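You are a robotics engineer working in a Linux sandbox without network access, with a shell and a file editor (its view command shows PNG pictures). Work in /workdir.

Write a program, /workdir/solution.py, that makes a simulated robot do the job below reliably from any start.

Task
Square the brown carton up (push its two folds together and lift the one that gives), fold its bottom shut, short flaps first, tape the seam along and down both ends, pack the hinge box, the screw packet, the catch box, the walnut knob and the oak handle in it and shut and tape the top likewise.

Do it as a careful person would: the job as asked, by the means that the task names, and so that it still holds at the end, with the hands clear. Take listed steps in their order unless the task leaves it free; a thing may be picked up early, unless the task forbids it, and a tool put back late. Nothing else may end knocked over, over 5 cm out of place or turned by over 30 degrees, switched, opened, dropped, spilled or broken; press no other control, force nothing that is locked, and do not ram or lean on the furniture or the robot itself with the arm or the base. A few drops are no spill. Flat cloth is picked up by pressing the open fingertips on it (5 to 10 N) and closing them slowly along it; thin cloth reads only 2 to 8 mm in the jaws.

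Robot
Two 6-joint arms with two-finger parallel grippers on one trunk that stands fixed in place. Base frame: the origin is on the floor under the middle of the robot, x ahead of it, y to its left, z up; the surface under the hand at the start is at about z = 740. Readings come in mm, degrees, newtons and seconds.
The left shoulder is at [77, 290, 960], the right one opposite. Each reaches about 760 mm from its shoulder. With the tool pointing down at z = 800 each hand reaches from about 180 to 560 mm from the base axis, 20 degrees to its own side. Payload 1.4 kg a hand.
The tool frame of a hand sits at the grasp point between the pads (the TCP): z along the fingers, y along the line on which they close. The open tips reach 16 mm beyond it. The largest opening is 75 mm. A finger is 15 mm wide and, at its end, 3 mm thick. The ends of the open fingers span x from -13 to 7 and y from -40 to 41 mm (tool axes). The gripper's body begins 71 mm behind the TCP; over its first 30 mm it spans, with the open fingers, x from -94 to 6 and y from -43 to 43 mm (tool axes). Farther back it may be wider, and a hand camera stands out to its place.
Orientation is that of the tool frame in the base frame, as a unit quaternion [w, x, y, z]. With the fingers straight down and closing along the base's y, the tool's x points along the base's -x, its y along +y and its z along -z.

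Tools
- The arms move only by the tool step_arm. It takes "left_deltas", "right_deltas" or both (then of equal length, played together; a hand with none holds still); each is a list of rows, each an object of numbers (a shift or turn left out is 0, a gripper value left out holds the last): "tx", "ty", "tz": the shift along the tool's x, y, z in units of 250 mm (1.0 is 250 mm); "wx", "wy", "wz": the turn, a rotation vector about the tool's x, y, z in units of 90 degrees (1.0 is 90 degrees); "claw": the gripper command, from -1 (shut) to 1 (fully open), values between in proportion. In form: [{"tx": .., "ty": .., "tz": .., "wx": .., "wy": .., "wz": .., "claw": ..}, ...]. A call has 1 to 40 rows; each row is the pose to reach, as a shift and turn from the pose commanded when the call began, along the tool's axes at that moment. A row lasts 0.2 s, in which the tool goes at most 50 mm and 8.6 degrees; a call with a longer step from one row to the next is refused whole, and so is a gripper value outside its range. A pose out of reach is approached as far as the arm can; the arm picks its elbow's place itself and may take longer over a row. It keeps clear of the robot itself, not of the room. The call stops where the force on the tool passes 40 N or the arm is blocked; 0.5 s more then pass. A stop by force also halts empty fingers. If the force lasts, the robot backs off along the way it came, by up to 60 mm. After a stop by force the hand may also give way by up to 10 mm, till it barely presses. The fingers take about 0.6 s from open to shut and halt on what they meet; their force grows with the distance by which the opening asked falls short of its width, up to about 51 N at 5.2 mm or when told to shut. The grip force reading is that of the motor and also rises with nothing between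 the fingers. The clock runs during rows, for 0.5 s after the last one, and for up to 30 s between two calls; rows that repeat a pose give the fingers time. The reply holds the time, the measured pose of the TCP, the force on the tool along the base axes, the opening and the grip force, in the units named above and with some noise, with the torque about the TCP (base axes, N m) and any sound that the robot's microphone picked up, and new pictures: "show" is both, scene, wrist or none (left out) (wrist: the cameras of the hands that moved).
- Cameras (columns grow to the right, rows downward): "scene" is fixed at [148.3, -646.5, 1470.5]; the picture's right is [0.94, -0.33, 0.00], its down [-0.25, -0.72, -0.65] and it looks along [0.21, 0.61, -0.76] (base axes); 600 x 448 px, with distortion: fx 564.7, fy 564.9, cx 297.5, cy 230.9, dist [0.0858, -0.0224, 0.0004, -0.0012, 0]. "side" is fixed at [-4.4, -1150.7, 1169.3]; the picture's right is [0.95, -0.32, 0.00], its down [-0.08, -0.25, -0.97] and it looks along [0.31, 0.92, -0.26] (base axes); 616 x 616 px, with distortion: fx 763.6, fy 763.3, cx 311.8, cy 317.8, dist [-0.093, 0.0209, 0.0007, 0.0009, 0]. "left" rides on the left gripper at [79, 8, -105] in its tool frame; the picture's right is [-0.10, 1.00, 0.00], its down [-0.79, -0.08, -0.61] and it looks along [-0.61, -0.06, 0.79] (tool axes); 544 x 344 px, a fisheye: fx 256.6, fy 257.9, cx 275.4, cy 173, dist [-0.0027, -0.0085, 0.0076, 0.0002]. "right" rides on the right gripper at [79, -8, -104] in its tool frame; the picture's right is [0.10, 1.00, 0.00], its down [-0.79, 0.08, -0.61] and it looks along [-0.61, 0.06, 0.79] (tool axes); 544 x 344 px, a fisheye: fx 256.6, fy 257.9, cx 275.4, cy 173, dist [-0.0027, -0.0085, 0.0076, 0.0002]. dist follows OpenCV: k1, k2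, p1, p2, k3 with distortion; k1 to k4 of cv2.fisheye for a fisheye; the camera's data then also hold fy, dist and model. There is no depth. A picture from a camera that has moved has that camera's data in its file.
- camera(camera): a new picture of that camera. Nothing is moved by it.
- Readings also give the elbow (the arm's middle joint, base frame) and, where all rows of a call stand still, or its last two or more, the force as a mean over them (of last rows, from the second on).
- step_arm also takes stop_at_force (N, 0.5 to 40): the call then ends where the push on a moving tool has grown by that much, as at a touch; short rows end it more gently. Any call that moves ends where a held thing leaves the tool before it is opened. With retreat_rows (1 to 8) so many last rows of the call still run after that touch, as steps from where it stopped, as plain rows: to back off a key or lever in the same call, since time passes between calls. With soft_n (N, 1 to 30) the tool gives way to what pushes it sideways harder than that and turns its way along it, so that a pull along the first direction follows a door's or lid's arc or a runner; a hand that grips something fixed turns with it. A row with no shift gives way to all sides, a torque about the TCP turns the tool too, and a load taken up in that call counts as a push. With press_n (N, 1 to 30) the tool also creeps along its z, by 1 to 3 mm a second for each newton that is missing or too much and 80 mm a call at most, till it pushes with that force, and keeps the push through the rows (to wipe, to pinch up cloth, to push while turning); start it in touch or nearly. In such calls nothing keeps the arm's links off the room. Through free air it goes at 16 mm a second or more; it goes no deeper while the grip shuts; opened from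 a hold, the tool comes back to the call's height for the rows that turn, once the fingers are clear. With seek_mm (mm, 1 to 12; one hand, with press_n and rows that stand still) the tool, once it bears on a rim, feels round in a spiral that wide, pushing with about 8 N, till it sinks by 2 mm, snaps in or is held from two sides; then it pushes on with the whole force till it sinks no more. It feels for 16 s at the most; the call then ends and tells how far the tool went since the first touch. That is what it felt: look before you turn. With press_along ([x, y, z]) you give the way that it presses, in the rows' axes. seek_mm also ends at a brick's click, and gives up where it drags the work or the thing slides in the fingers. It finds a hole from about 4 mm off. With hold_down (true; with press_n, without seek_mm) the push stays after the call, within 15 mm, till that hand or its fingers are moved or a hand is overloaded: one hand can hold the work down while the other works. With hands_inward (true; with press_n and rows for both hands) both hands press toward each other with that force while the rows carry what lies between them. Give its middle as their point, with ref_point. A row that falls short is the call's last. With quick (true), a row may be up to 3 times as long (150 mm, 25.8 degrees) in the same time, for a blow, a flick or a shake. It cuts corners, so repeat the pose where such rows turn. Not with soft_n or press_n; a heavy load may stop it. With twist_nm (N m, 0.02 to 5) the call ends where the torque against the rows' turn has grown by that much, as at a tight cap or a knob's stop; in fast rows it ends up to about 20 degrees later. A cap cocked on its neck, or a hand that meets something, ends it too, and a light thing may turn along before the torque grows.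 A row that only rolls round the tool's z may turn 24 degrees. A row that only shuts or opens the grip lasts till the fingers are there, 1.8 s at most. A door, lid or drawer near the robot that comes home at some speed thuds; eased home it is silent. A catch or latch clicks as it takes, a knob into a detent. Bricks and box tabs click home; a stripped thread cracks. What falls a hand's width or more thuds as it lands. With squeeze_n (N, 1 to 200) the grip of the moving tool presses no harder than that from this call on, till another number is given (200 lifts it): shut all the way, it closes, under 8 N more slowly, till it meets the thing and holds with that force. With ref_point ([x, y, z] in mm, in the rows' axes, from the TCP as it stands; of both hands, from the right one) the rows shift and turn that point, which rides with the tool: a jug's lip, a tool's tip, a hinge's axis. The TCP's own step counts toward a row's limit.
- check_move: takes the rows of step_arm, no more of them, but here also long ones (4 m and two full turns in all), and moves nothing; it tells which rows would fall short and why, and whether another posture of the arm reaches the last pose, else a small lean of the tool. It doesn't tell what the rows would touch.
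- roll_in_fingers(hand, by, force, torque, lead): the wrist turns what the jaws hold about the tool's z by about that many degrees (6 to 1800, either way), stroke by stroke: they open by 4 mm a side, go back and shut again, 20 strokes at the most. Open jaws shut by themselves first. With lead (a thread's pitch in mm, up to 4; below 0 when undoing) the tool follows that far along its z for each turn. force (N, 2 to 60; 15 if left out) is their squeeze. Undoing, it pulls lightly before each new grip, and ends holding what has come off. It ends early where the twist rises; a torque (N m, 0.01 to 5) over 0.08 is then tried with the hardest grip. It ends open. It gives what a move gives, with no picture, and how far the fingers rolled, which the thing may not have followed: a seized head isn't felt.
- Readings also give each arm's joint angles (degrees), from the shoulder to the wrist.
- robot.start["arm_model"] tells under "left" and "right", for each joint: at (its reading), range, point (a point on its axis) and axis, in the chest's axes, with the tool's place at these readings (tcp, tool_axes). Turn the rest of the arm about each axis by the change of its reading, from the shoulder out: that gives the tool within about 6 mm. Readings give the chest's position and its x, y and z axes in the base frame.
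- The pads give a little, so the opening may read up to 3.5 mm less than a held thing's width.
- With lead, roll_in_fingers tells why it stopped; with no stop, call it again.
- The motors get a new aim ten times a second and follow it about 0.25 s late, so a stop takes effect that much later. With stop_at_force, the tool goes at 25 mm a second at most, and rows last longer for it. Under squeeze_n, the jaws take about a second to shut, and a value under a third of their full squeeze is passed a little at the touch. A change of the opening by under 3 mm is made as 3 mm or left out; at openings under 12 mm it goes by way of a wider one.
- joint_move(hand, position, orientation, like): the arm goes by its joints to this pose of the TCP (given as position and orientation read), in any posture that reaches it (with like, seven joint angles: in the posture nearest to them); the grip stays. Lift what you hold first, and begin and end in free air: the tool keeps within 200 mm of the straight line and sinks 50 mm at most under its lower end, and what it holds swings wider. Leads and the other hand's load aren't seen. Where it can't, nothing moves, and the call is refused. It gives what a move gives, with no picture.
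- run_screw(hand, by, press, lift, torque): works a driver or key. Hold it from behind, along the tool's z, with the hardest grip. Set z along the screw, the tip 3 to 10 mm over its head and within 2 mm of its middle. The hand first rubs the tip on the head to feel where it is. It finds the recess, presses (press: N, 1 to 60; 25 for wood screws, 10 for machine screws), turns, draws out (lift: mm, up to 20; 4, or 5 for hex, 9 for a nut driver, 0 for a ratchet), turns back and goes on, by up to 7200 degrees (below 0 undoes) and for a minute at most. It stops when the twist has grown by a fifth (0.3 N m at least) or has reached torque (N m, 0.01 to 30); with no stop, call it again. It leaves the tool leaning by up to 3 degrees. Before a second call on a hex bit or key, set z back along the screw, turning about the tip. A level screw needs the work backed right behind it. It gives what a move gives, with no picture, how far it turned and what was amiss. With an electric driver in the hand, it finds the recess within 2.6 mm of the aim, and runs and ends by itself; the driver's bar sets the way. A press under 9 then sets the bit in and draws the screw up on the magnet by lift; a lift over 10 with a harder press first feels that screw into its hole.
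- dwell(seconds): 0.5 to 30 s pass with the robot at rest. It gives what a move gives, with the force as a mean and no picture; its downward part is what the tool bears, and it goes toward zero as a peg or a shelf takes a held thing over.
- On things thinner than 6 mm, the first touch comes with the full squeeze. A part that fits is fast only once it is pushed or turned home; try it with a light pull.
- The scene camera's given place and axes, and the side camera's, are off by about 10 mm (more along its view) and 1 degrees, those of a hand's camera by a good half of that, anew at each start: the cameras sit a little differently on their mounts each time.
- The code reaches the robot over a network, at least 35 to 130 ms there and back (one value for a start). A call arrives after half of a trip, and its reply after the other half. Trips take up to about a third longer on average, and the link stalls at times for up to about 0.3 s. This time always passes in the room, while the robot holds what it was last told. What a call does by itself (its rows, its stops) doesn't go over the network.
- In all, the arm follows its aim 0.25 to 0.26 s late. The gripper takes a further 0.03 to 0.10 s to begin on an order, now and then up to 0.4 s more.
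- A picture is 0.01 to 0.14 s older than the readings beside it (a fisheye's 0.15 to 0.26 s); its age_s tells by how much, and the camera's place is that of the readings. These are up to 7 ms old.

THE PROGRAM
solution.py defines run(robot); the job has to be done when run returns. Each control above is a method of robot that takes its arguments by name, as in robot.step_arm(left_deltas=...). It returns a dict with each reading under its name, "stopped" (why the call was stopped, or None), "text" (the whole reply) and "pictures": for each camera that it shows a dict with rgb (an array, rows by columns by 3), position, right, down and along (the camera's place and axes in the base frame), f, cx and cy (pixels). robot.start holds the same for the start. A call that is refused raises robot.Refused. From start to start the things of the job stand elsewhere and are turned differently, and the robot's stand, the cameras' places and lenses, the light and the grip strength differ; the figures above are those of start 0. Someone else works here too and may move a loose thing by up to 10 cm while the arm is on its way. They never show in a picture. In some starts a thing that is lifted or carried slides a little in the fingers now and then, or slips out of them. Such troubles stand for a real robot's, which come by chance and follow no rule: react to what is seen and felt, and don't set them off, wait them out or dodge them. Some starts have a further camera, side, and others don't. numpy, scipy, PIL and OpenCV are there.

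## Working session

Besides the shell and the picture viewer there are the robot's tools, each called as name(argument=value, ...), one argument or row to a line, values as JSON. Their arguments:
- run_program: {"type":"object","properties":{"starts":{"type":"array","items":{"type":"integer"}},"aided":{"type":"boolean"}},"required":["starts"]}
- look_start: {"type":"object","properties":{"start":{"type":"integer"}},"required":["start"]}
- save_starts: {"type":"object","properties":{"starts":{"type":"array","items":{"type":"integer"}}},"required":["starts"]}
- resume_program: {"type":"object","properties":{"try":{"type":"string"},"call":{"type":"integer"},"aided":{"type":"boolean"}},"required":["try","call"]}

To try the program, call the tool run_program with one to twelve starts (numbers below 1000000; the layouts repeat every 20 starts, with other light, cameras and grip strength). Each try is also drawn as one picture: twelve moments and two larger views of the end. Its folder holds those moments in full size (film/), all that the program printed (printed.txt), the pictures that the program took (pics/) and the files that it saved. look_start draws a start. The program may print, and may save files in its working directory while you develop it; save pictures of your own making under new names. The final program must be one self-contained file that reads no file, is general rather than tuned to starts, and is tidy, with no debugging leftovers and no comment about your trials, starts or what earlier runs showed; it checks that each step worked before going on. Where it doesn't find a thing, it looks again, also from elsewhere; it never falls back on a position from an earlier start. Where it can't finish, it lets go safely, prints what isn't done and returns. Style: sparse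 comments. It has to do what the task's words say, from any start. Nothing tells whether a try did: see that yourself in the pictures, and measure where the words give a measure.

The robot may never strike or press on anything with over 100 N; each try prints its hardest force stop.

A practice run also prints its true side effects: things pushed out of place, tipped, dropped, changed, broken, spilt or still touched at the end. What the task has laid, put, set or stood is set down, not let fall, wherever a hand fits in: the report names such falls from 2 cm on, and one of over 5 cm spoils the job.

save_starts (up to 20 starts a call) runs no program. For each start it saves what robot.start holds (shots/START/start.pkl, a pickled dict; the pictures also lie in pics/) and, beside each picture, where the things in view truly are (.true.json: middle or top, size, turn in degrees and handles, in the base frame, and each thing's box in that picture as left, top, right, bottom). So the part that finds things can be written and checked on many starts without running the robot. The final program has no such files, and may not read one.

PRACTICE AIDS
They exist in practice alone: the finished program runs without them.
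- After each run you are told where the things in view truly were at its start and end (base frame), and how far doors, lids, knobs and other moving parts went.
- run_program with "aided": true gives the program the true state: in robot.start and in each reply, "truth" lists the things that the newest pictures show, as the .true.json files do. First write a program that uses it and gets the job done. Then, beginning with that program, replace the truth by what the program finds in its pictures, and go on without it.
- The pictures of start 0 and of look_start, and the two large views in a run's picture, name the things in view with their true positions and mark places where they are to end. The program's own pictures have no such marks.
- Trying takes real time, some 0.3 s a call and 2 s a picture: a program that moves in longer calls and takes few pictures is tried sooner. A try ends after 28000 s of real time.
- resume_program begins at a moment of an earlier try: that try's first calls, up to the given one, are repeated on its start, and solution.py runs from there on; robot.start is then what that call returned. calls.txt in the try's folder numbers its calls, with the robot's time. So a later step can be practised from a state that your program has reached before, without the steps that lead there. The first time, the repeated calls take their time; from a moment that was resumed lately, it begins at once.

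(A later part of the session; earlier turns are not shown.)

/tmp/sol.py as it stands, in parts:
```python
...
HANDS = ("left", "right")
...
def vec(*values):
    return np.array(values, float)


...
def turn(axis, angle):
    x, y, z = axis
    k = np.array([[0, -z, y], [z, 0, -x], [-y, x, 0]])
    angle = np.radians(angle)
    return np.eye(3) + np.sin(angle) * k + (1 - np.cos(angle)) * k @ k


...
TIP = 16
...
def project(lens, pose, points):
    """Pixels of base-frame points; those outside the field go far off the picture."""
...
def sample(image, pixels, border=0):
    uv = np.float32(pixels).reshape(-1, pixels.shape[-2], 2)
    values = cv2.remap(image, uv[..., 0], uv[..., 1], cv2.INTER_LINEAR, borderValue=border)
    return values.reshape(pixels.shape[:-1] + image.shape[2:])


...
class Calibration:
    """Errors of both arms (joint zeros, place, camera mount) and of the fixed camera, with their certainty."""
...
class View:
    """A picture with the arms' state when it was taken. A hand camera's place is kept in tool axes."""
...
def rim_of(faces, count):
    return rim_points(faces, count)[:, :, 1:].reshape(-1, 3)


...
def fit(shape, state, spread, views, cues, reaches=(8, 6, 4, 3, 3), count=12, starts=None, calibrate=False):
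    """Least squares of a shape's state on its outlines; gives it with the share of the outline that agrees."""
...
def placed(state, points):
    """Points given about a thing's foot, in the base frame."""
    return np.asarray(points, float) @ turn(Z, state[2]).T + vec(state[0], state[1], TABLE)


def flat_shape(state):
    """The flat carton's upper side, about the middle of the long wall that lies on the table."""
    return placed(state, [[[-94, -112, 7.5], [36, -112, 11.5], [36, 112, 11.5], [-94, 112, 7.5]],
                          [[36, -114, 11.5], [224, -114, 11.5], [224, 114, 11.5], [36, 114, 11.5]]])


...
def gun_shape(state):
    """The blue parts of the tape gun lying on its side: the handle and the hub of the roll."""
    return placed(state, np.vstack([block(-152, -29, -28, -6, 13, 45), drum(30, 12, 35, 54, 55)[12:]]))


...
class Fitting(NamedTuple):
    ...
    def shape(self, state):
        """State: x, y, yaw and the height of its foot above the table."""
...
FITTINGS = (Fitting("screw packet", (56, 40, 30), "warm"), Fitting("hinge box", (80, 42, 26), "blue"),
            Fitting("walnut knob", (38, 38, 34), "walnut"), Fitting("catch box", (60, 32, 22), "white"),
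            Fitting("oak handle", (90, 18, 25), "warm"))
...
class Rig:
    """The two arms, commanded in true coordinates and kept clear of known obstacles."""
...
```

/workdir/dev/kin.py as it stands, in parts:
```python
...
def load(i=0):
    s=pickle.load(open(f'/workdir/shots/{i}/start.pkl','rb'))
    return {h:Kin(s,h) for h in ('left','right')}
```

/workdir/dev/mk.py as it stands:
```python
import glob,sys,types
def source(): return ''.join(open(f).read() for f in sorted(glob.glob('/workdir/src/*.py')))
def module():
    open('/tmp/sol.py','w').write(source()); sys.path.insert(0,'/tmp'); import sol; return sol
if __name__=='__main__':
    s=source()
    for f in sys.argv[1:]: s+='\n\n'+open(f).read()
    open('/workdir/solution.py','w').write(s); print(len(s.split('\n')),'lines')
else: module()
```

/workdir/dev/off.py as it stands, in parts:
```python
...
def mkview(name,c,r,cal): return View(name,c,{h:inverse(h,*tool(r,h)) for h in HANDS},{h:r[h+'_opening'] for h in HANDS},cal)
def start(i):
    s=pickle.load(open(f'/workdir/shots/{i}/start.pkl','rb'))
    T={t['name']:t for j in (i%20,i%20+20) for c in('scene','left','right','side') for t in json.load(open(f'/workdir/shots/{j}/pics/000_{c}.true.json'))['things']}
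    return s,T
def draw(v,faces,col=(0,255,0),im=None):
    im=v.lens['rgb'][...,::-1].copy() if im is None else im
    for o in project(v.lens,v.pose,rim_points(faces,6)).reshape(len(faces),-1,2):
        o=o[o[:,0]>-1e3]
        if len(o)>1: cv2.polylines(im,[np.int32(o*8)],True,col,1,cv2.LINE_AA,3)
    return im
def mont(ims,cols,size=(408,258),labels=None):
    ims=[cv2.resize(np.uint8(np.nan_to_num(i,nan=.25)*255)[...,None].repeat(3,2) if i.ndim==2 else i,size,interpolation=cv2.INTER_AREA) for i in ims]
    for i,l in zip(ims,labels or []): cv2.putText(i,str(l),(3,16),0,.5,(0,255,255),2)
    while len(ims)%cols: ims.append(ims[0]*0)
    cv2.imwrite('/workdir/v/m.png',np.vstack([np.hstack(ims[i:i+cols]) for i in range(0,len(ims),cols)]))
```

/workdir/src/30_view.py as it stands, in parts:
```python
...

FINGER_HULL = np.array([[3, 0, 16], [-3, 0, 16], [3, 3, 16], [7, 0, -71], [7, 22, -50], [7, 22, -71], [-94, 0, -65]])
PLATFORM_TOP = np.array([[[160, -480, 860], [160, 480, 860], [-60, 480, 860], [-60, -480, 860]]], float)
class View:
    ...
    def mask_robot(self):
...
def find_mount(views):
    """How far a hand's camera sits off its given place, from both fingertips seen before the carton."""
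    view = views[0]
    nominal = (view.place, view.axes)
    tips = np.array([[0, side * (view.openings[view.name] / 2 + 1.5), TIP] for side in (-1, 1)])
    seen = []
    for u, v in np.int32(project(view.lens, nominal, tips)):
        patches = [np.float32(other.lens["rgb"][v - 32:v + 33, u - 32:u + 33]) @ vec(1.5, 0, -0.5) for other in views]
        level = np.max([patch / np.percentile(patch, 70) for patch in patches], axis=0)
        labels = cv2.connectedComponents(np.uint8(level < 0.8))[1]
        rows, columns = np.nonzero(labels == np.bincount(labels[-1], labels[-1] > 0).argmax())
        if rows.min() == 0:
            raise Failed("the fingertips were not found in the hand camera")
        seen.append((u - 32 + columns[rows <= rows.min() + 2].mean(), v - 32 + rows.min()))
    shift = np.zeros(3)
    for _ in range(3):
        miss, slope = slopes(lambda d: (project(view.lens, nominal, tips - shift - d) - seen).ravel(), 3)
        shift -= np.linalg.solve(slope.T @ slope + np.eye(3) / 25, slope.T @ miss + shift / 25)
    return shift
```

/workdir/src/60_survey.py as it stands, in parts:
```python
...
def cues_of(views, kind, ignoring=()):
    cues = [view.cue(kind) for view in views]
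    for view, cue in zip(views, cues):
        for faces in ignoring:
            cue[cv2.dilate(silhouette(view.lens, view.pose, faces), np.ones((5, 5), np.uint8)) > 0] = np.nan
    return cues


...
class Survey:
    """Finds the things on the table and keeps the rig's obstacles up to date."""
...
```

run_program(
  starts=[0,1,4,7],
  aided=true,
)

```text
start 0: the program ran to its end; ended at 89 s after 42 calls; force stops 0; side effects: none; picture: runs/064_start0/film.png
truly, at the start (base frame, mm): brown carton middle [326.0, -127.0, 742.0], turned -79.0 degrees; hinge box middle [421.0, 144.0, 761.0], turned -81.0 degrees; brown carton inside top [284.0, -135.0, 808.0], turned -79.0 degrees; screw packet middle [331.0, 116.0, 763.0], turned -70.0 degrees; catch box middle [307.0, 216.0, 759.0], turned -77.0 degrees; walnut knob middle [395.0, 251.0, 765.0], turned -165.0 degrees; oak handle middle [327.0, 321.0, 760.0], turned -159.0 degrees; fittings board middle [354.0, 220.0, 744.0], turned -165.0 degrees; brown carton left wall middle [320.0, -97.0, 748.0], turned to 2.0 degrees (shut 90.0, open 0.0); brown carton left bottom flap middle [244.0, -112.0, 748.0], turned to 0.0 degrees (shut 90.0, open 0.0); brown carton front bottom flap middle [246.0, -142.0, 742.0], turned to 0.0 degrees (shut 90.0, open 0.0); brown carton back wall middle [349.0, -255.0, 750.0], turned to 178.0 degrees (shut 90.0, open 0.0); brown carton back bottom flap middle [269.0, -270.0, 750.0], turned to 0.0 degrees (shut 90.0, open 0.0); brown carton left top flap middle [396.0, -83.0, 748.0], turned to 0.0 degrees (shut 90.0, open 0.0); brown carton front top flap middle [406.0, -112.0, 742.0], turned to 0.0 degrees (shut 90.0, open 0.0); brown carton right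 wall middle [355.0, -285.0, 744.0], turned to 2.0 degrees (shut 90.0, open 0.0)
truly, at the end (base frame, mm): brown carton middle [326.0, -127.0, 742.0], turned -79.0 degrees; hinge box middle [421.0, 144.0, 761.0], turned -81.0 degrees; brown carton inside top [284.0, -135.0, 808.0], turned -79.0 degrees; screw packet middle [331.0, 116.0, 763.0], turned -70.0 degrees; catch box middle [307.0, 216.0, 759.0], turned -77.0 degrees; walnut knob middle [395.0, 251.0, 765.0], turned -165.0 degrees; oak handle middle [327.0, 321.0, 760.0], turned -159.0 degrees; blue tape gun middle [329.0, -476.0, 769.0], turned -7.0 degrees; brown carton right bottom flap middle [279.0, -299.0, 744.0], turned to -0.0 degrees (shut 90.0, open 0.0); brown carton back bottom flap middle [269.0, -270.0, 750.0], turned to 0.0 degrees (shut 90.0, open 0.0); brown carton right wall middle [355.0, -285.0, 744.0], turned to 2.0 degrees (shut 90.0, open 0.0); fittings board middle [354.0, 220.0, 744.0], turned -165.0 degrees; brown carton back wall middle [349.0, -255.0, 750.0], turned to 178.0 degrees (shut 90.0, open 0.0); brown carton right top flap middle [431.0, -270.0, 744.0], turned to -0.0 degrees (shut 90.0, open 0.0); brown carton back top flap middle [429.0, -240.0, 750.0], turned to 0.0 degrees (shut 90.0, open 0.0); brown carton front bottom flap middle [246.0, -142.0, 742.0], turned to 0.0 degrees (shut 90.0, open 0.0)
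truly, parts that move: brown carton left wall turns from 90 (shut) to 0 (open) degrees: 2 at the start, 2 to 2 on the way, 2 at the end; brown carton left bottom flap turns from 90 (shut) to 0 (open) degrees: 0 at the start, 0 to 0 on the way, 0 at the end; brown carton front bottom flap turns from 90 (shut) to 0 (open) degrees: 0 at the start, 0 to 0 on the way, 0 at the end; brown carton back wall turns from 90 (shut) to 0 (open) degrees: 178 at the start, 178 to 178 on the way, 178 at the end; brown carton back bottom flap turns from 90 (shut) to 0 (open) degrees: 0 at the start, 0 to 0 on the way, 0 at the end; brown carton left top flap turns from 90 (shut) to 0 (open) degrees: 0 at the start, 0 to 0 on the way, 0 at the end; brown carton front top flap turns from 90 (shut) to 0 (open) degrees: 0 at the start, 0 to 0 on the way, 0 at the end; brown carton right wall turns from 90 (shut) to 0 (open) degrees: 2 at the start, 2 to 2 on the way, 2 at the end
[-5.2 -1.7  0. ] 0.93 {'left': array([-11.3,  -4.9,   2.7]), 'right': array([ -3.3,  -8.3, -10.7])} 103

start 1: the program ran to its end; ended at 91 s after 42 calls; force stops 0; side effects: none; picture: runs/064_start1/film.png
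truly, at the start (base frame, mm): brown carton middle [423.0, -116.0, 742.0], turned -93.0 degrees; hinge box middle [612.0, 183.0, 761.0], turned -51.0 degrees; brown carton inside top [381.0, -114.0, 808.0], turned -93.0 degrees; screw packet middle [549.0, 113.0, 763.0], turned -40.0 degrees; catch box middle [477.0, 187.0, 759.0], turned -47.0 degrees; walnut knob middle [535.0, 262.0, 765.0], turned -135.0 degrees; oak handle middle [441.0, 288.0, 760.0], turned -129.0 degrees; brown carton front bottom flap middle [342.0, -112.0, 742.0], turned to 0.0 degrees (shut 90.0, open 0.0); brown carton left bottom flap middle [347.0, -82.0, 748.0], turned to 0.0 degrees (shut 90.0, open 0.0); brown carton back bottom flap middle [335.0, -241.0, 750.0], turned to 0.0 degrees (shut 90.0, open 0.0); brown carton left wall middle [424.0, -86.0, 748.0], turned to 2.0 degrees (shut 90.0, open 0.0); brown carton back wall middle [417.0, -245.0, 750.0], turned to 178.0 degrees (shut 90.0, open 0.0); brown carton right bottom flap middle [338.0, -272.0, 744.0], turned to -0.0 degrees (shut 90.0, open 0.0); brown carton right wall middle [415.0, -276.0, 744.0], turned to 2.0 degrees (shut 90.0, open 0.0); brown carton left top flap middle [502.0, -89.0, 748.0], turned to 0.0 degrees (shut 90.0, open 0.0); brown carton front top flap middle [504.0, -120.0, 742.0], turned to 0.0 degrees (shut 90.0, open 0.0)
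truly, at the end (base frame, mm): brown carton middle [423.0, -116.0, 742.0], turned -93.0 degrees; hinge box middle [612.0, 183.0, 761.0], turned -51.0 degrees; brown carton inside top [381.0, -114.0, 808.0], turned -93.0 degrees; screw packet middle [549.0, 113.0, 763.0], turned -40.0 degrees; catch box middle [477.0, 187.0, 759.0], turned -47.0 degrees; walnut knob middle [535.0, 262.0, 765.0], turned -135.0 degrees; oak handle middle [441.0, 288.0, 760.0], turned -129.0 degrees; blue tape gun middle [438.0, -567.0, 769.0], turned 22.0 degrees; brown carton right bottom flap middle [338.0, -272.0, 744.0], turned to -0.0 degrees (shut 90.0, open 0.0); brown carton back bottom flap middle [335.0, -241.0, 750.0], turned to 0.0 degrees (shut 90.0, open 0.0); brown carton right wall middle [415.0, -276.0, 744.0], turned to 2.0 degrees (shut 90.0, open 0.0); brown carton back wall middle [417.0, -245.0, 750.0], turned to 178.0 degrees (shut 90.0, open 0.0); fittings board middle [515.0, 214.0, 744.0], turned -135.0 degrees; brown carton right top flap middle [493.0, -279.0, 744.0], turned to -0.0 degrees (shut 90.0, open 0.0); brown carton back top flap middle [498.0, -249.0, 750.0], turned to 0.0 degrees (shut 90.0, open 0.0)
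truly, parts that move: brown carton front bottom flap turns from 90 (shut) to 0 (open) degrees: 0 at the start, 0 to 0 on the way, 0 at the end; brown carton left bottom flap turns from 90 (shut) to 0 (open) degrees: 0 at the start, 0 to 0 on the way, 0 at the end; brown carton back bottom flap turns from 90 (shut) to 0 (open) degrees: 0 at the start, 0 to 0 on the way, 0 at the end; brown carton left wall turns from 90 (shut) to 0 (open) degrees: 2 at the start, 2 to 2 on the way, 2 at the end; brown carton back wall turns from 90 (shut) to 0 (open) degrees: 178 at the start, 178 to 178 on the way, 178 at the end; brown carton right bottom flap turns from 90 (shut) to 0 (open) degrees: -0 at the start, -0 to -0 on the way, -0 at the end; brown carton right wall turns from 90 (shut) to 0 (open) degrees: 2 at the start, 2 to 2 on the way, 2 at the end; brown carton left top flap turns from 90 (shut) to 0 (open) degrees: 0 at the start, 0 to 0 on the way, 0 at the end
[-4.  -1.   0.8] 0.94 {'left': array([-3.3,  0.6,  0.5]), 'right': array([-8.2,  2.3, 10.4])} 99

start 4: the program ran to its end; ended at 74 s after 33 calls; force stops 0; side effects: none; picture: runs/064_start4/film.png
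truly, at the start (base frame, mm): brown carton middle [357.0, -202.0, 742.0], turned -98.0 degrees; hinge box middle [494.0, 306.0, 761.0], turned 52.0 degrees; brown carton inside top [315.0, -196.0, 808.0], turned -98.0 degrees; screw packet middle [576.0, 261.0, 763.0], turned 63.0 degrees; catch box middle [520.0, 175.0, 759.0], turned 56.0 degrees; walnut knob middle [434.0, 214.0, 765.0], turned -32.0 degrees; oak handle middle [430.0, 116.0, 760.0], turned -26.0 degrees; brown carton left bottom flap middle [284.0, -162.0, 748.0], turned to 0.0 degrees (shut 90.0, open 0.0); brown carton left wall middle [361.0, -172.0, 748.0], turned to 2.0 degrees (shut 90.0, open 0.0); brown carton front bottom flap middle [276.0, -191.0, 742.0], turned to 0.0 degrees (shut 90.0, open 0.0); brown carton left top flap middle [438.0, -183.0, 748.0], turned to 0.0 degrees (shut 90.0, open 0.0); brown carton front top flap middle [438.0, -213.0, 742.0], turned to 0.0 degrees (shut 90.0, open 0.0); brown carton back bottom flap middle [259.0, -320.0, 750.0], turned to 0.0 degrees (shut 90.0, open 0.0); brown carton back wall middle [339.0, -331.0, 750.0], turned to 178.0 degrees (shut 90.0, open 0.0); brown carton right bottom flap middle [258.0, -350.0, 744.0], turned to -0.0 degrees (shut 90.0, open 0.0); brown carton right wall middle [335.0, -361.0, 744.0], turned to 2.0 degrees (shut 90.0, open 0.0)
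truly, at the end (base frame, mm): brown carton middle [357.0, -202.0, 742.0], turned -98.0 degrees; hinge box middle [494.0, 306.0, 761.0], turned 52.0 degrees; brown carton inside top [315.0, -196.0, 808.0], turned -98.0 degrees; screw packet middle [576.0, 261.0, 763.0], turned 63.0 degrees; catch box middle [520.0, 175.0, 759.0], turned 56.0 degrees; walnut knob middle [434.0, 214.0, 765.0], turned -32.0 degrees; oak handle middle [430.0, 116.0, 760.0], turned -26.0 degrees; brown carton back bottom flap middle [259.0, -320.0, 750.0], turned to 0.0 degrees (shut 90.0, open 0.0); brown carton right bottom flap middle [258.0, -350.0, 744.0], turned to -0.0 degrees (shut 90.0, open 0.0); brown carton back wall middle [339.0, -331.0, 750.0], turned to 178.0 degrees (shut 90.0, open 0.0); brown carton right wall middle [335.0, -361.0, 744.0], turned to 2.0 degrees (shut 90.0, open 0.0); brown carton front bottom flap middle [276.0, -191.0, 742.0], turned to 0.0 degrees (shut 90.0, open 0.0); brown carton left bottom flap middle [284.0, -162.0, 748.0], turned to 0.0 degrees (shut 90.0, open 0.0); brown carton left wall middle [361.0, -172.0, 748.0], turned to 2.0 degrees (shut 90.0, open 0.0); brown carton back top flap middle [420.0, -342.0, 750.0], turned to 0.0 degrees (shut 90.0, open 0.0); brown carton right top flap middle [412.0, -371.0, 744.0], turned to -0.0 degrees (shut 90.0, open 0.0)
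truly, parts that move: brown carton left bottom flap turns from 90 (shut) to 0 (open) degrees: 0 at the start, 0 to 0 on the way, 0 at the end; brown carton left wall turns from 90 (shut) to 0 (open) degrees: 2 at the start, 2 to 2 on the way, 2 at the end; brown carton front bottom flap turns from 90 (shut) to 0 (open) degrees: 0 at the start, 0 to 0 on the way, 0 at the end; brown carton left top flap turns from 90 (shut) to 0 (open) degrees: 0 at the start, 0 to 0 on the way, 0 at the end; brown carton front top flap turns from 90 (shut) to 0 (open) degrees: 0 at the start, 0 to 0 on the way, 0 at the end; brown carton back bottom flap turns from 90 (shut) to 0 (open) degrees: 0 at the start, 0 to 0 on the way, 0 at the end; brown carton back wall turns from 90 (shut) to 0 (open) degrees: 178 at the start, 178 to 178 on the way, 178 at the end; brown carton right bottom flap turns from 90 (shut) to 0 (open) degrees: -0 at the start, -0 to -0 on the way, -0 at the end
FAILED a move ended early: out of reach

start 7: the program ran to its end; ended at 86 s after 42 calls; force stops 0; side effects: none; picture: runs/064_start7/film.png
truly, at the start (base frame, mm): brown carton middle [351.0, -203.0, 742.0], turned -151.0 degrees; hinge box middle [650.0, -2.0, 761.0], turned -41.0 degrees; brown carton inside top [331.0, -166.0, 808.0], turned -151.0 degrees; screw packet middle [600.0, -81.0, 763.0], turned -30.0 degrees; catch box middle [517.0, -20.0, 759.0], turned -37.0 degrees; walnut knob middle [562.0, 63.0, 765.0], turned -125.0 degrees; oak handle middle [465.0, 73.0, 760.0], turned -119.0 degrees; brown carton back bottom flap middle [198.0, -194.0, 750.0], turned to 0.0 degrees (shut 90.0, open 0.0); brown carton front bottom flap middle [312.0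, -132.0, 742.0], turned to 0.0 degrees (shut 90.0, open 0.0); brown carton back wall middle [237.0, -266.0, 750.0], turned to 178.0 degrees (shut 90.0, open 0.0); brown carton left bottom flap middle [340.0, -121.0, 748.0], turned to 0.0 degrees (shut 90.0, open 0.0); brown carton left wall middle [378.0, -189.0, 748.0], turned to 2.0 degrees (shut 90.0, open 0.0); brown carton right bottom flap middle [174.0, -212.0, 744.0], turned to -0.0 degrees (shut 90.0, open 0.0); brown carton back top flap middle [276.0, -337.0, 750.0], turned to 0.0 degrees (shut 90.0, open 0.0); brown carton left top flap middle [415.0, -257.0, 748.0], turned to 0.0 degrees (shut 90.0, open 0.0); brown carton front top flap middle [390.0, -274.0, 742.0], turned to 0.0 degrees (shut 90.0, open 0.0)
truly, at the end (base frame, mm): brown carton middle [351.0, -203.0, 742.0], turned -151.0 degrees; hinge box middle [650.0, -2.0, 761.0], turned -41.0 degrees; brown carton inside top [331.0, -166.0, 808.0], turned -151.0 degrees; screw packet middle [600.0, -81.0, 763.0], turned -30.0 degrees; catch box middle [517.0, -20.0, 759.0], turned -37.0 degrees; walnut knob middle [562.0, 63.0, 765.0], turned -125.0 degrees; oak handle middle [465.0, 73.0, 760.0], turned -119.0 degrees; brown carton back top flap middle [276.0, -337.0, 750.0], turned to 0.0 degrees (shut 90.0, open 0.0); brown carton right top flap middle [248.0, -348.0, 744.0], turned to -0.0 degrees (shut 90.0, open 0.0); blue tape gun middle [69.0, -518.0, 769.0], turned -21.0 degrees; carton leaflet middle [551.0, -449.0, 873.0], turned -133.0 degrees; brown carton back wall middle [237.0, -266.0, 750.0], turned to 178.0 degrees (shut 90.0, open 0.0); brown carton front top flap middle [390.0, -274.0, 742.0], turned to 0.0 degrees (shut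 90.0, open 0.0); brown carton left top flap middle [415.0, -257.0, 748.0], turned to 0.0 degrees (shut 90.0, open 0.0); brown carton back bottom flap middle [198.0, -194.0, 750.0], turned to 0.0 degrees (shut 90.0, open 0.0); brown carton left wall middle [378.0, -189.0, 748.0], turned to 2.0 degrees (shut 90.0, open 0.0)
truly, parts that move: brown carton back bottom flap turns from 90 (shut) to 0 (open) degrees: 0 at the start, 0 to 0 on the way, 0 at the end; brown carton front bottom flap turns from 90 (shut) to 0 (open) degrees: 0 at the start, 0 to 0 on the way, 0 at the end; brown carton back wall turns from 90 (shut) to 0 (open) degrees: 178 at the start, 178 to 178 on the way, 178 at the end; brown carton left bottom flap turns from 90 (shut) to 0 (open) degrees: 0 at the start, 0 to 0 on the way, 0 at the end; brown carton left wall turns from 90 (shut) to 0 (open) degrees: 2 at the start, 2 to 2 on the way, 2 at the end; brown carton right bottom flap turns from 90 (shut) to 0 (open) degrees: -0 at the start, -0 to -0 on the way, -0 at the end; brown carton back top flap turns from 90 (shut) to 0 (open) degrees: 0 at the start, 0 to 0 on the way, 0 at the end; brown carton left top flap turns from 90 (shut) to 0 (open) degrees: 0 at the start, 0 to 0 on the way, 0 at the end
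[-4.2 -3.   0.1] 0.94 {'left': array([-9.7,  0.9, -2.2]), 'right': array([-8.2,  4. , 11.5])} 101
```

```bash
cd /workdir && cat >> dev/off.py <<'E'
def survey(run):
    V,values,mount,flat,T=pickle.load(open(f'/workdir/runs/{run}/survey.pkl','rb'))
    cal=Calibration(); cal.values=values; cal.mount=mount
    return [View(*v,cal) for v in V],cal,flat,T
E
cat > /tmp/t3.py <<'E'
import sys; sys.path.insert(0,'/workdir/dev')
from off import *
ims=[]
for run in ('064_start0','064_start1','064_start7'):
    V,cal,flat,T=survey(run)
    for k in (5,6,15,16):
        v=V[k]; tips=np.array([[0,s*(v.openings[v.name]/2+1.5),TIP] for s in(-1,1)])
        for (u,w),(u2,w2) in zip(np.int32(project(v.lens,(v.place,v.axes),tips)),project(v.lens,(v.place+cal.mount[v.name],v.axes),tips)):
            im=cv2.resize(v.lens['rgb'][w-32:w+33,u-32:u+33,::-1],None,fx=3,fy=3,interpolation=cv2.INTER_CUBIC)
            cv2.circle(im,(97,97),2,(0,0,255),-1); cv2.circle(im,(int((u2-u+32.5)*3),int((w2-w+32.5)*3)),2,(0,255,0),-1); ims.append(im)
mont(ims,8,(170,170))
E
python3 /tmp/t3.py; tail -3 runs/064_start4/calls.txt | cut -c1-300
```

```text
31 71.1 s step_arm
32 71.2 s camera
33 73.4 s step_arm
```

View /workdir/v/m.png

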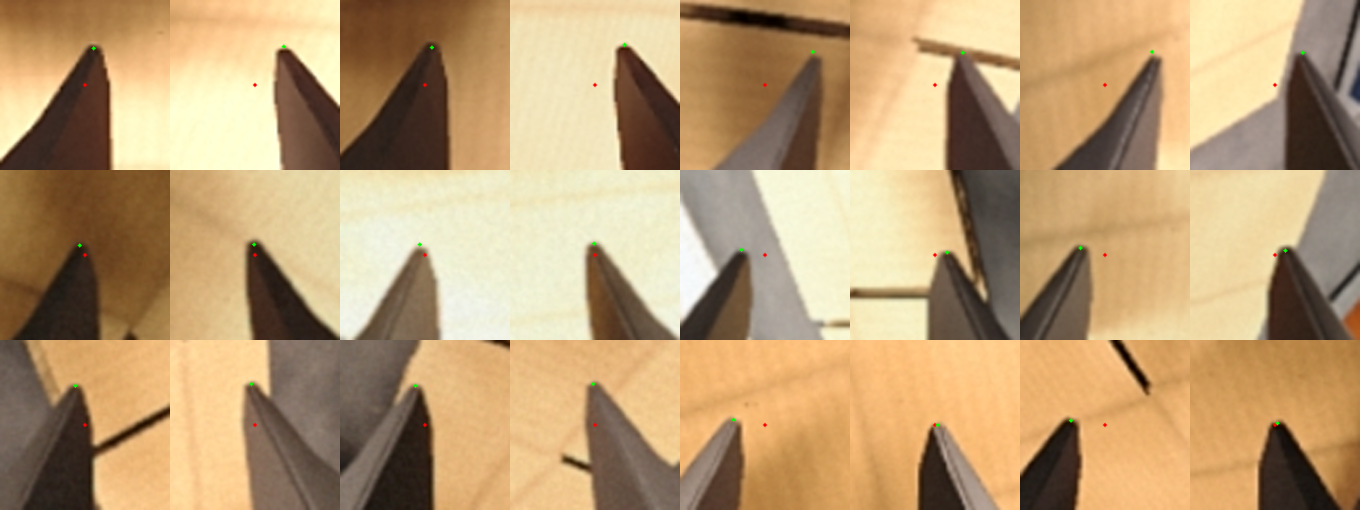

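```bash
cd /workdir && cat > /tmp/t4.py <<'E'
import sys; sys.path.insert(0,'/workdir/dev')
from off import *
ims=[]
for run in ('064_start0','064_start1','064_start7'):
    V,cal,flat,T=survey(run)
    print([v.name[0] for v in V])
    for k in (4,-2,-1):
        v=V[k]; im=draw(v,flat_shape(flat))
        for F in FITTINGS:
            t=T[F.name]; draw(v,F.shape(vec(*t['centre'][:2],t['yaw'],8)),(0,0,255),im)
        t=T['blue tape gun']; draw(v,gun_shape(vec(*t['centre'][:2],t['yaw'])),(0,0,255),im)
        ims.append(im)
mont(ims,3,(500,330))
E
python3 /tmp/t4.py
```

```text
['s', 'r', 'l', 'r', 's', 'l', 'l', 'l', 'l', 'l', 'l', 'l', 'l', 'l', 's', 'r', 'r', 'r', 'r', 'r', 'r', 'r', 'r', 'l', 'r']
['s', 'r', 'l', 'r', 's', 'l', 'l', 'l', 'l', 'l', 'l', 'l', 'l', 'l', 's', 'r', 'r', 'r', 'r', 'r', 'r', 'r', 'r', 'l', 'r']
['s', 'r', 'l', 'r', 's', 'l', 'l', 'l', 'l', 'l', 'l', 'l', 'l', 'l', 's', 'r', 'r', 'r', 'r', 'r', 'r', 'r', 'r', 'l', 'r']
```

View /workdir/v/m.png

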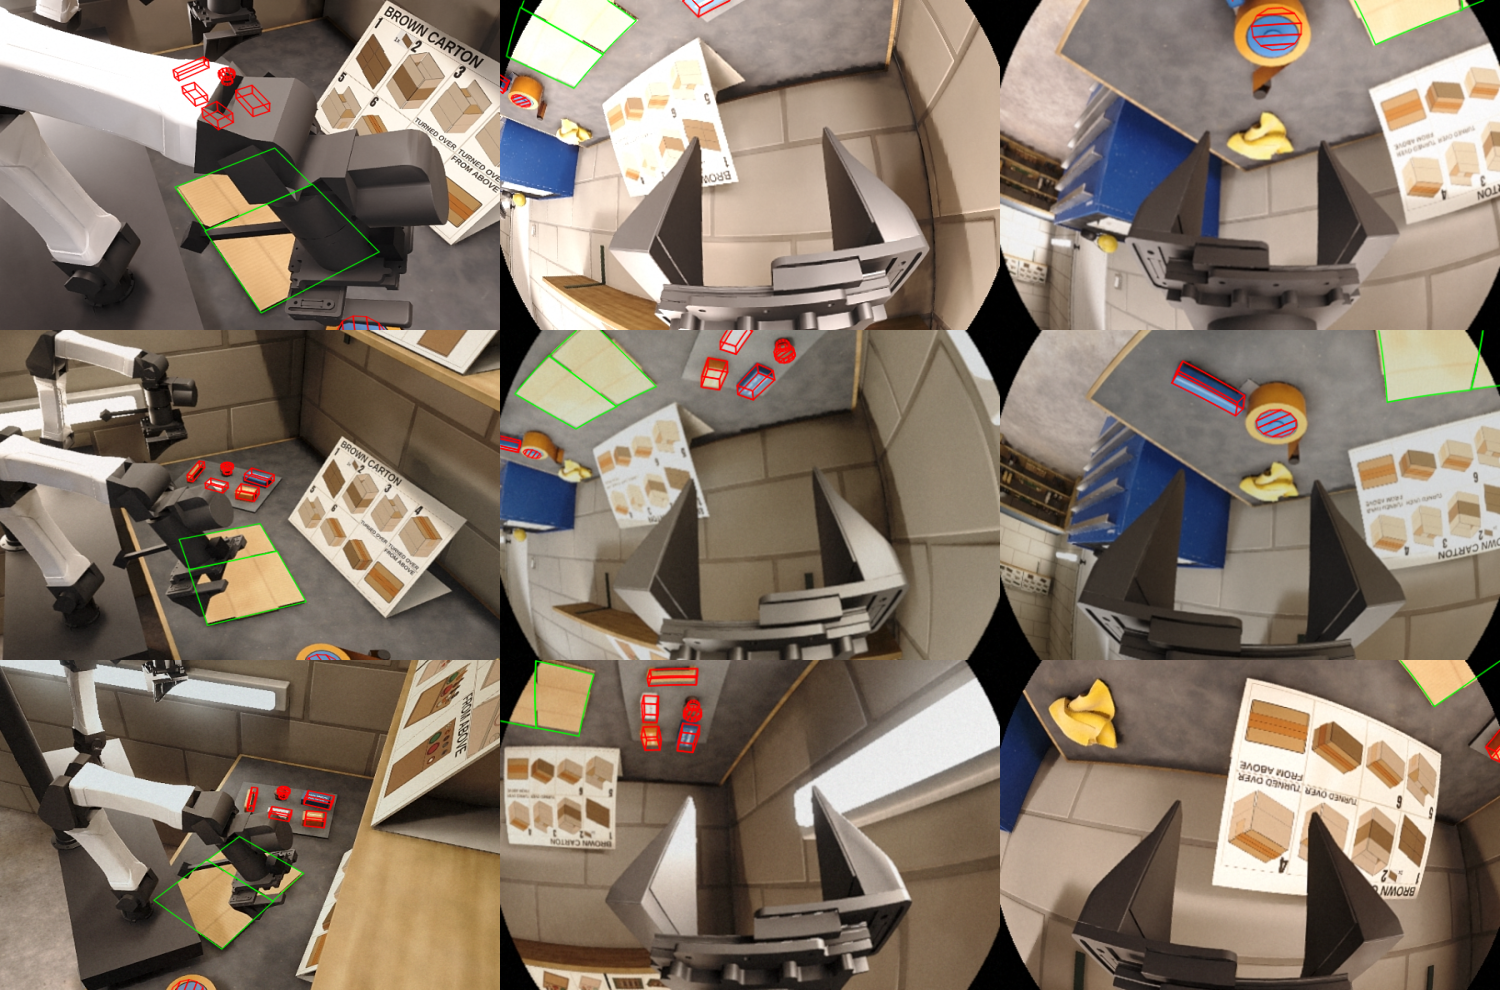

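```bash
cd /workdir && cat > /tmp/t5.py <<'E'
import sys; sys.path.insert(0,'/workdir/dev')
from off import *
class Rb: pass
old=pickle.load(open('/tmp/first.pkl','rb'))
# colour statistics of the items' top faces
st={F.name:[] for F in FITTINGS}; st['board']=[]; ims=[]
for i in range(40):
    s,T=start(i); r=Rb(); r.start=s
    rig=Rig(r); S=Survey(rig); S.flat,t,p,rig.calibration.values,_=old[i]
    v=S.first['left']; c=np.mean([T[F.name]['centre'] for F in FITTINGS],0)
    g=np.stack(np.meshgrid(np.arange(-160,160,1.5),np.arange(-110,110,1.5),[765.]),-1)[:,:,0]
    g=g@turn(Z,T['walnut knob']['yaw']+90).T+c*(1,1,0)
    px=project(v.lens,v.pose,g); vis=sample(np.float32(v.clear),px).mean()
    if vis>.6: ims.append(sample(v.lens['rgb'][...,::-1],px))
print(len(ims)); mont(ims[:24],6,(214,147))
E
python3 /tmp/t5.py
```

```text
17
```

View /workdir/v/m.png

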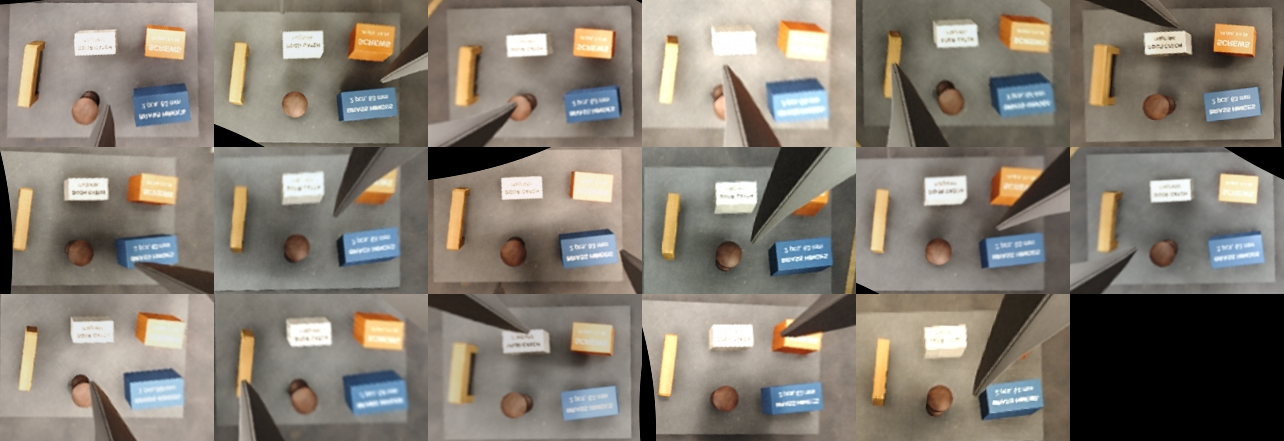

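```bash
cd /workdir && cat > /tmp/t6.py <<'E'
import sys; sys.path.insert(0,'/workdir/dev')
from off import *
V,cal,flat,T=survey('064_start7')
def G(im):
    g=np.log(cv2.GaussianBlur(np.float32(im),(0,0),.8).mean(2)+8); gx,gy=cv2.Sobel(g,-1,1,0),cv2.Sobel(g,-1,0,1); m=gx*gx+gy*gy+.03
    return np.dstack([(gx*gx-gy*gy)/m,2*gx*gy/m])
tp={}
for k in (6,16):
    v=V[k]; tips=np.array([[0,s*(v.openings[v.name]/2+1.5),TIP] for s in(-1,1)])
    P=project(v.lens,(v.place+cal.mount[v.name],v.axes),tips)
    tp[v.name]=[(G(v.lens['rgb'])[int(w)-4:int(w)+26,int(u)-16:int(u)+17],vec(u-int(u)+16,w-int(w)+4)) for u,w in P]
D={h:[] for h in HANDS}
for i in range(40):
    s,_=start(i)
    for h in HANDS:
        v=mkview(h,s['pictures'][h],s,Calibration()); g=G(v.lens['rgb']); tips=np.array([[0,q*(v.openings[h]/2+1.5),TIP] for q in(-1,1)]); d=[];sc=[]
        for (u,w),(t,o) in zip(project(v.lens,(v.place,v.axes),tips),tp[h]):
            x0,y0=int(u)-50,int(w)-40; m=cv2.matchTemplate(g[y0:y0+100,x0:x0+100],t,cv2.TM_CCORR_NORMED); y,x=np.unravel_index(m.argmax(),m.shape)
            d+=list(vec(x0+x,y0+y)+o-(u,w)); sc.append(m.max())
        if min(sc)>.55: D[h].append(d)
for h in HANDS:
    d=np.array(D[h]); e=np.c_[(d[:,:2]+d[:,2:])/2,d[:,2:]-d[:,:2]]; print(h,len(d),e.mean(0),np.median(e,0),e.std(0))
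v=V[6]
for dd in ([0,0,0],[3,0,0],[0,1,0],[0,0,2]): print(dd,project(v.lens,(v.place,v.axes),np.array([[dd[0],s*(39+dd[1]),TIP+dd[2]] for s in(-1,1)])).ravel())
E
python3 /tmp/t6.py
```

```text
left 11 [-1.8 -7.3  3.9  0.1] [-0.7 -5.7  3.7  0. ] [6.4 5.7 3.1 1. ]
right 38 [ 1.3 -7.4  3.4  0.8] [ 1.4 -7.1  4.5  0.9] [5.5 7.4 6.4 1.3]
[0, 0, 0] [209.7 157.7 343.  146.9]
[3, 0, 0] [208.5 153.5 343.3 142.4]
[0, 1, 0] [208.1 157.9 344.7 146.8]
[0, 0, 2] [210.4 155.8 342.3 145.1]
```

```bash
cd /workdir && sed -i 's/tips = np.array(\[\[0, side \* (view.openings\[view.name\] \/ 2 + 1.5), TIP\]/tips = np.array([[5, side * (view.openings[view.name] \/ 2 + 1.8), TIP]/; s/FINGER_HULL = np.array(\[\[3, 0, 16\], \[-3, 0, 16\], \[3, 3, 16\]/FINGER_HULL = np.array([[5, 0, 16], [-3, 0, 16], [5, 3, 16]/' src/30_view.py && cat > /tmp/t7.py <<'E'
import sys; sys.path.insert(0,'/workdir/dev')
from off import *
for run in sys.argv[1:]:
    V,cal,flat,T=survey(run); c=T['brown carton']; tr=vec(*c['centre'][:2],c['yaw'])
    cal.mount={'left':find_mount(V[5:8]),'right':find_mount(V[15:18])}
    for v in V: v.mask_robot()
    W=V[:23]; t=time.time()
    flat,ag=fit(flat_shape,flat,(50,50,20),W,cues_of(W,'card'),(12,9,6,4,3,3),24,calibrate=True)
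    print(run,flat-tr,round(ag,2),cal.mount,time.time()-t); print(cal.values[:12],cal.values[12:24],cal.values[24:],sep='\n')
    pickle.dump((cal.values,cal.mount,flat),open(f'/tmp/cal_{run}.pkl','wb'))
E
python3 /tmp/t7.py 064_start0 064_start1 064_start7
```

```text
064_start0 [-6.  0.  0.] 0.94 {'left': array([-5.9, -4.9,  2. ]), 'right': array([  2.1,  -8.4, -11.5])} 0.733755350112915
[ 0.4  0.2 -0.2  3.8  0.4 -0.9 -0.6  3.3  2.7  0.3  0.1  0. ]
[-0.4  0.2  0.3  2.1  2.5  0.4  0.7 -5.1  3.4  0.3  0.2  0.1]
[-1.7  0.7 25.7  0.1 -0.8  0.6]
064_start1 [-6.  -0.   0.9] 0.96 {'left': array([ 2.1,  0.6, -0.2]), 'right': array([-2.7,  2.3,  9.6])} 0.7458734512329102
[-0.3  0.3  0.2 -0.4  1.4  2.8  2.7 -3.3  4.9 -0.2 -0.3  0.4]
[ 0.5 -0.1 -0.4 -2.7 -0.4 -1.4 -2.3  3.   2.3 -0.4 -0.2 -0.1]
[-1.   3.1 10.4  0.  -0.3  0.5]
064_start7 [-4.5 -1.8  0.4] 0.93 {'left': array([-4.3,  0.9, -2.9]), 'right': array([-2.9,  4. , 10.9])} 0.7165532112121582
[-0.1  0.6  0.4  3.3 -0.3 -1.7  1.8  0.3  5.   0.4  0.2  0.1]
[ 0.  -0.4  0.5 -1.5  0.7 -0.1 -0.5 -0.4 -0.2 -0.3  0.  -0. ]
[-3.1  4.2 10.6 -0.8 -0.7 -0.7]
```

```bash
cd /workdir && cat > /tmp/t8.py <<'E'
import sys; sys.path.insert(0,'/workdir/dev')
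from off import *
import sol
e0=sol.edges
def shape(s):
    a,b=s[3],s[4]
    return placed(s, [[[-94-a, -112-b, 7.5], [36, -112-b, 11.5], [36, 112+b, 11.5], [-94-a, 112+b, 7.5]],
        [[36, -114-b, 11.5], [224+a, -114-b, 11.5], [224+a, 114+b, 11.5], [36, 114+b, 11.5]],
        [[-94-a,-114-b,0.5],[94,-114-b,0.5],[94,114+b,0.5],[-94-a,114+b,.5]],[[94,-112-b,0.5],[224+a,-112-b,4],[224+a,112+b,4],[94,112+b,.5]]])
for bias in (0,.7,1.2):
  def ed(*a):
    i,f,n,v=e0(*a); return i,f-bias*n,n,v
  sol.edges=ed
  for run in sys.argv[1:]:
    V,cal,flat,T=survey(run); c=T['brown carton']; tr=vec(*c['centre'][:2],c['yaw'],0,0)
    cal.values,cal.mount,flat=pickle.load(open(f'/tmp/cal_{run}.pkl','rb'))
    for v in V: v.mask_robot()
    W=V[:23]; cu=cues_of(W,'card')
    flat,ag=fit(shape,np.r_[flat,0,0],(50,50,20,5,5),W,cu,(6,4,3,3,3,3),24,calibrate=True)
    r=[]
    for v,c in zip(W,cu):
        i,f,n,_=ed(v,c,shape(flat),24,3); r+=list(((project(v.lens,v.pose,rim_of(shape(flat),24)[i])-f)*n).sum(1))
    print(bias,run,flat-tr,round(ag,2),round(np.median(np.abs(r)),2),cal.values[6:9],cal.values[18:21],cal.values[24:27],cal.values[[1,2,3,13,14,15]])
E
python3 /tmp/t8.py 064_start0 064_start1 064_start7
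```

```text
0 064_start0 [-5.8  0.  -0.3 -0.2  0. ] 0.94 0.39 [-0.4  4.2  2.3] [-0.2 -5.3  3.5] [ 0.6  0.7 20.4] [ 0.3 -0.4  3.8  0.   0.4  1.9]
0 064_start1 [-1.8  0.1  0.2  0.3  0.2] 0.96 0.39 [ 1.3 -1.1  2.5] [-1.1  2.6  2.5] [0.8 6.5 2.5] [-0.1  0.  -0.5 -0.4 -0.3 -2.9]
0 064_start7 [-2.8 -5.9 -0.1  1.5  0.7] 0.94 0.42 [1.5 4.3 0.1] [ 0.3 -3.1  1.7] [-3.1  3.9 -8.3] [ 0.2  0.1  2.8 -0.3  0.2 -1.5]
0.7 064_start0 [-5.6 -0.2 -0.3 -0.8 -0.9] 0.96 0.37 [-0.3  4.6  2.3] [-0.1 -5.5  4. ] [ 0.3  1.  17.8] [ 0.2 -0.4  3.8  0.1  0.4  1.9]
0.7 064_start1 [-1.6  0.   0.2 -0.6 -0.8] 0.96 0.37 [ 1.2 -0.7  2.3] [-0.9  2.7  2.6] [ 1.   6.9 -3. ] [-0.1 -0.1 -0.5 -0.4 -0.3 -2.9]
0.7 064_start7 [-2.9 -5.9 -0.2  0.3 -0.5] 0.94 0.43 [ 1.5  4.6 -0.8] [ 0.4 -2.9  1.3] [ -3.    3.9 -14.2] [ 0.2  0.   2.8 -0.3  0.2 -1.5]
1.2 064_start0 [-5.4 -0.5 -0.4 -1.4 -1.5] 0.96 0.39 [-0.2  4.4  2.3] [ 0.  -5.4  4.3] [-0.3  0.8 17. ] [ 0.1 -0.4  3.8  0.1  0.3  2. ]
1.2 064_start1 [-1.4  0.1  0.2 -1.3 -1.6] 0.96 0.38 [ 1.2 -0.5  2. ] [-0.8  2.7  2.7] [ 0.9  6.9 -6. ] [-0.1 -0.1 -0.6 -0.4 -0.3 -2.9]
1.2 064_start7 [-3.2 -5.8 -0.3 -0.5 -1.4] 0.95 0.45 [ 1.5  4.8 -1.3] [ 0.3 -2.7  1.1] [ -2.3   3.9 -18.8] [ 0.2  0.   2.7 -0.3  0.3 -1.5]
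```

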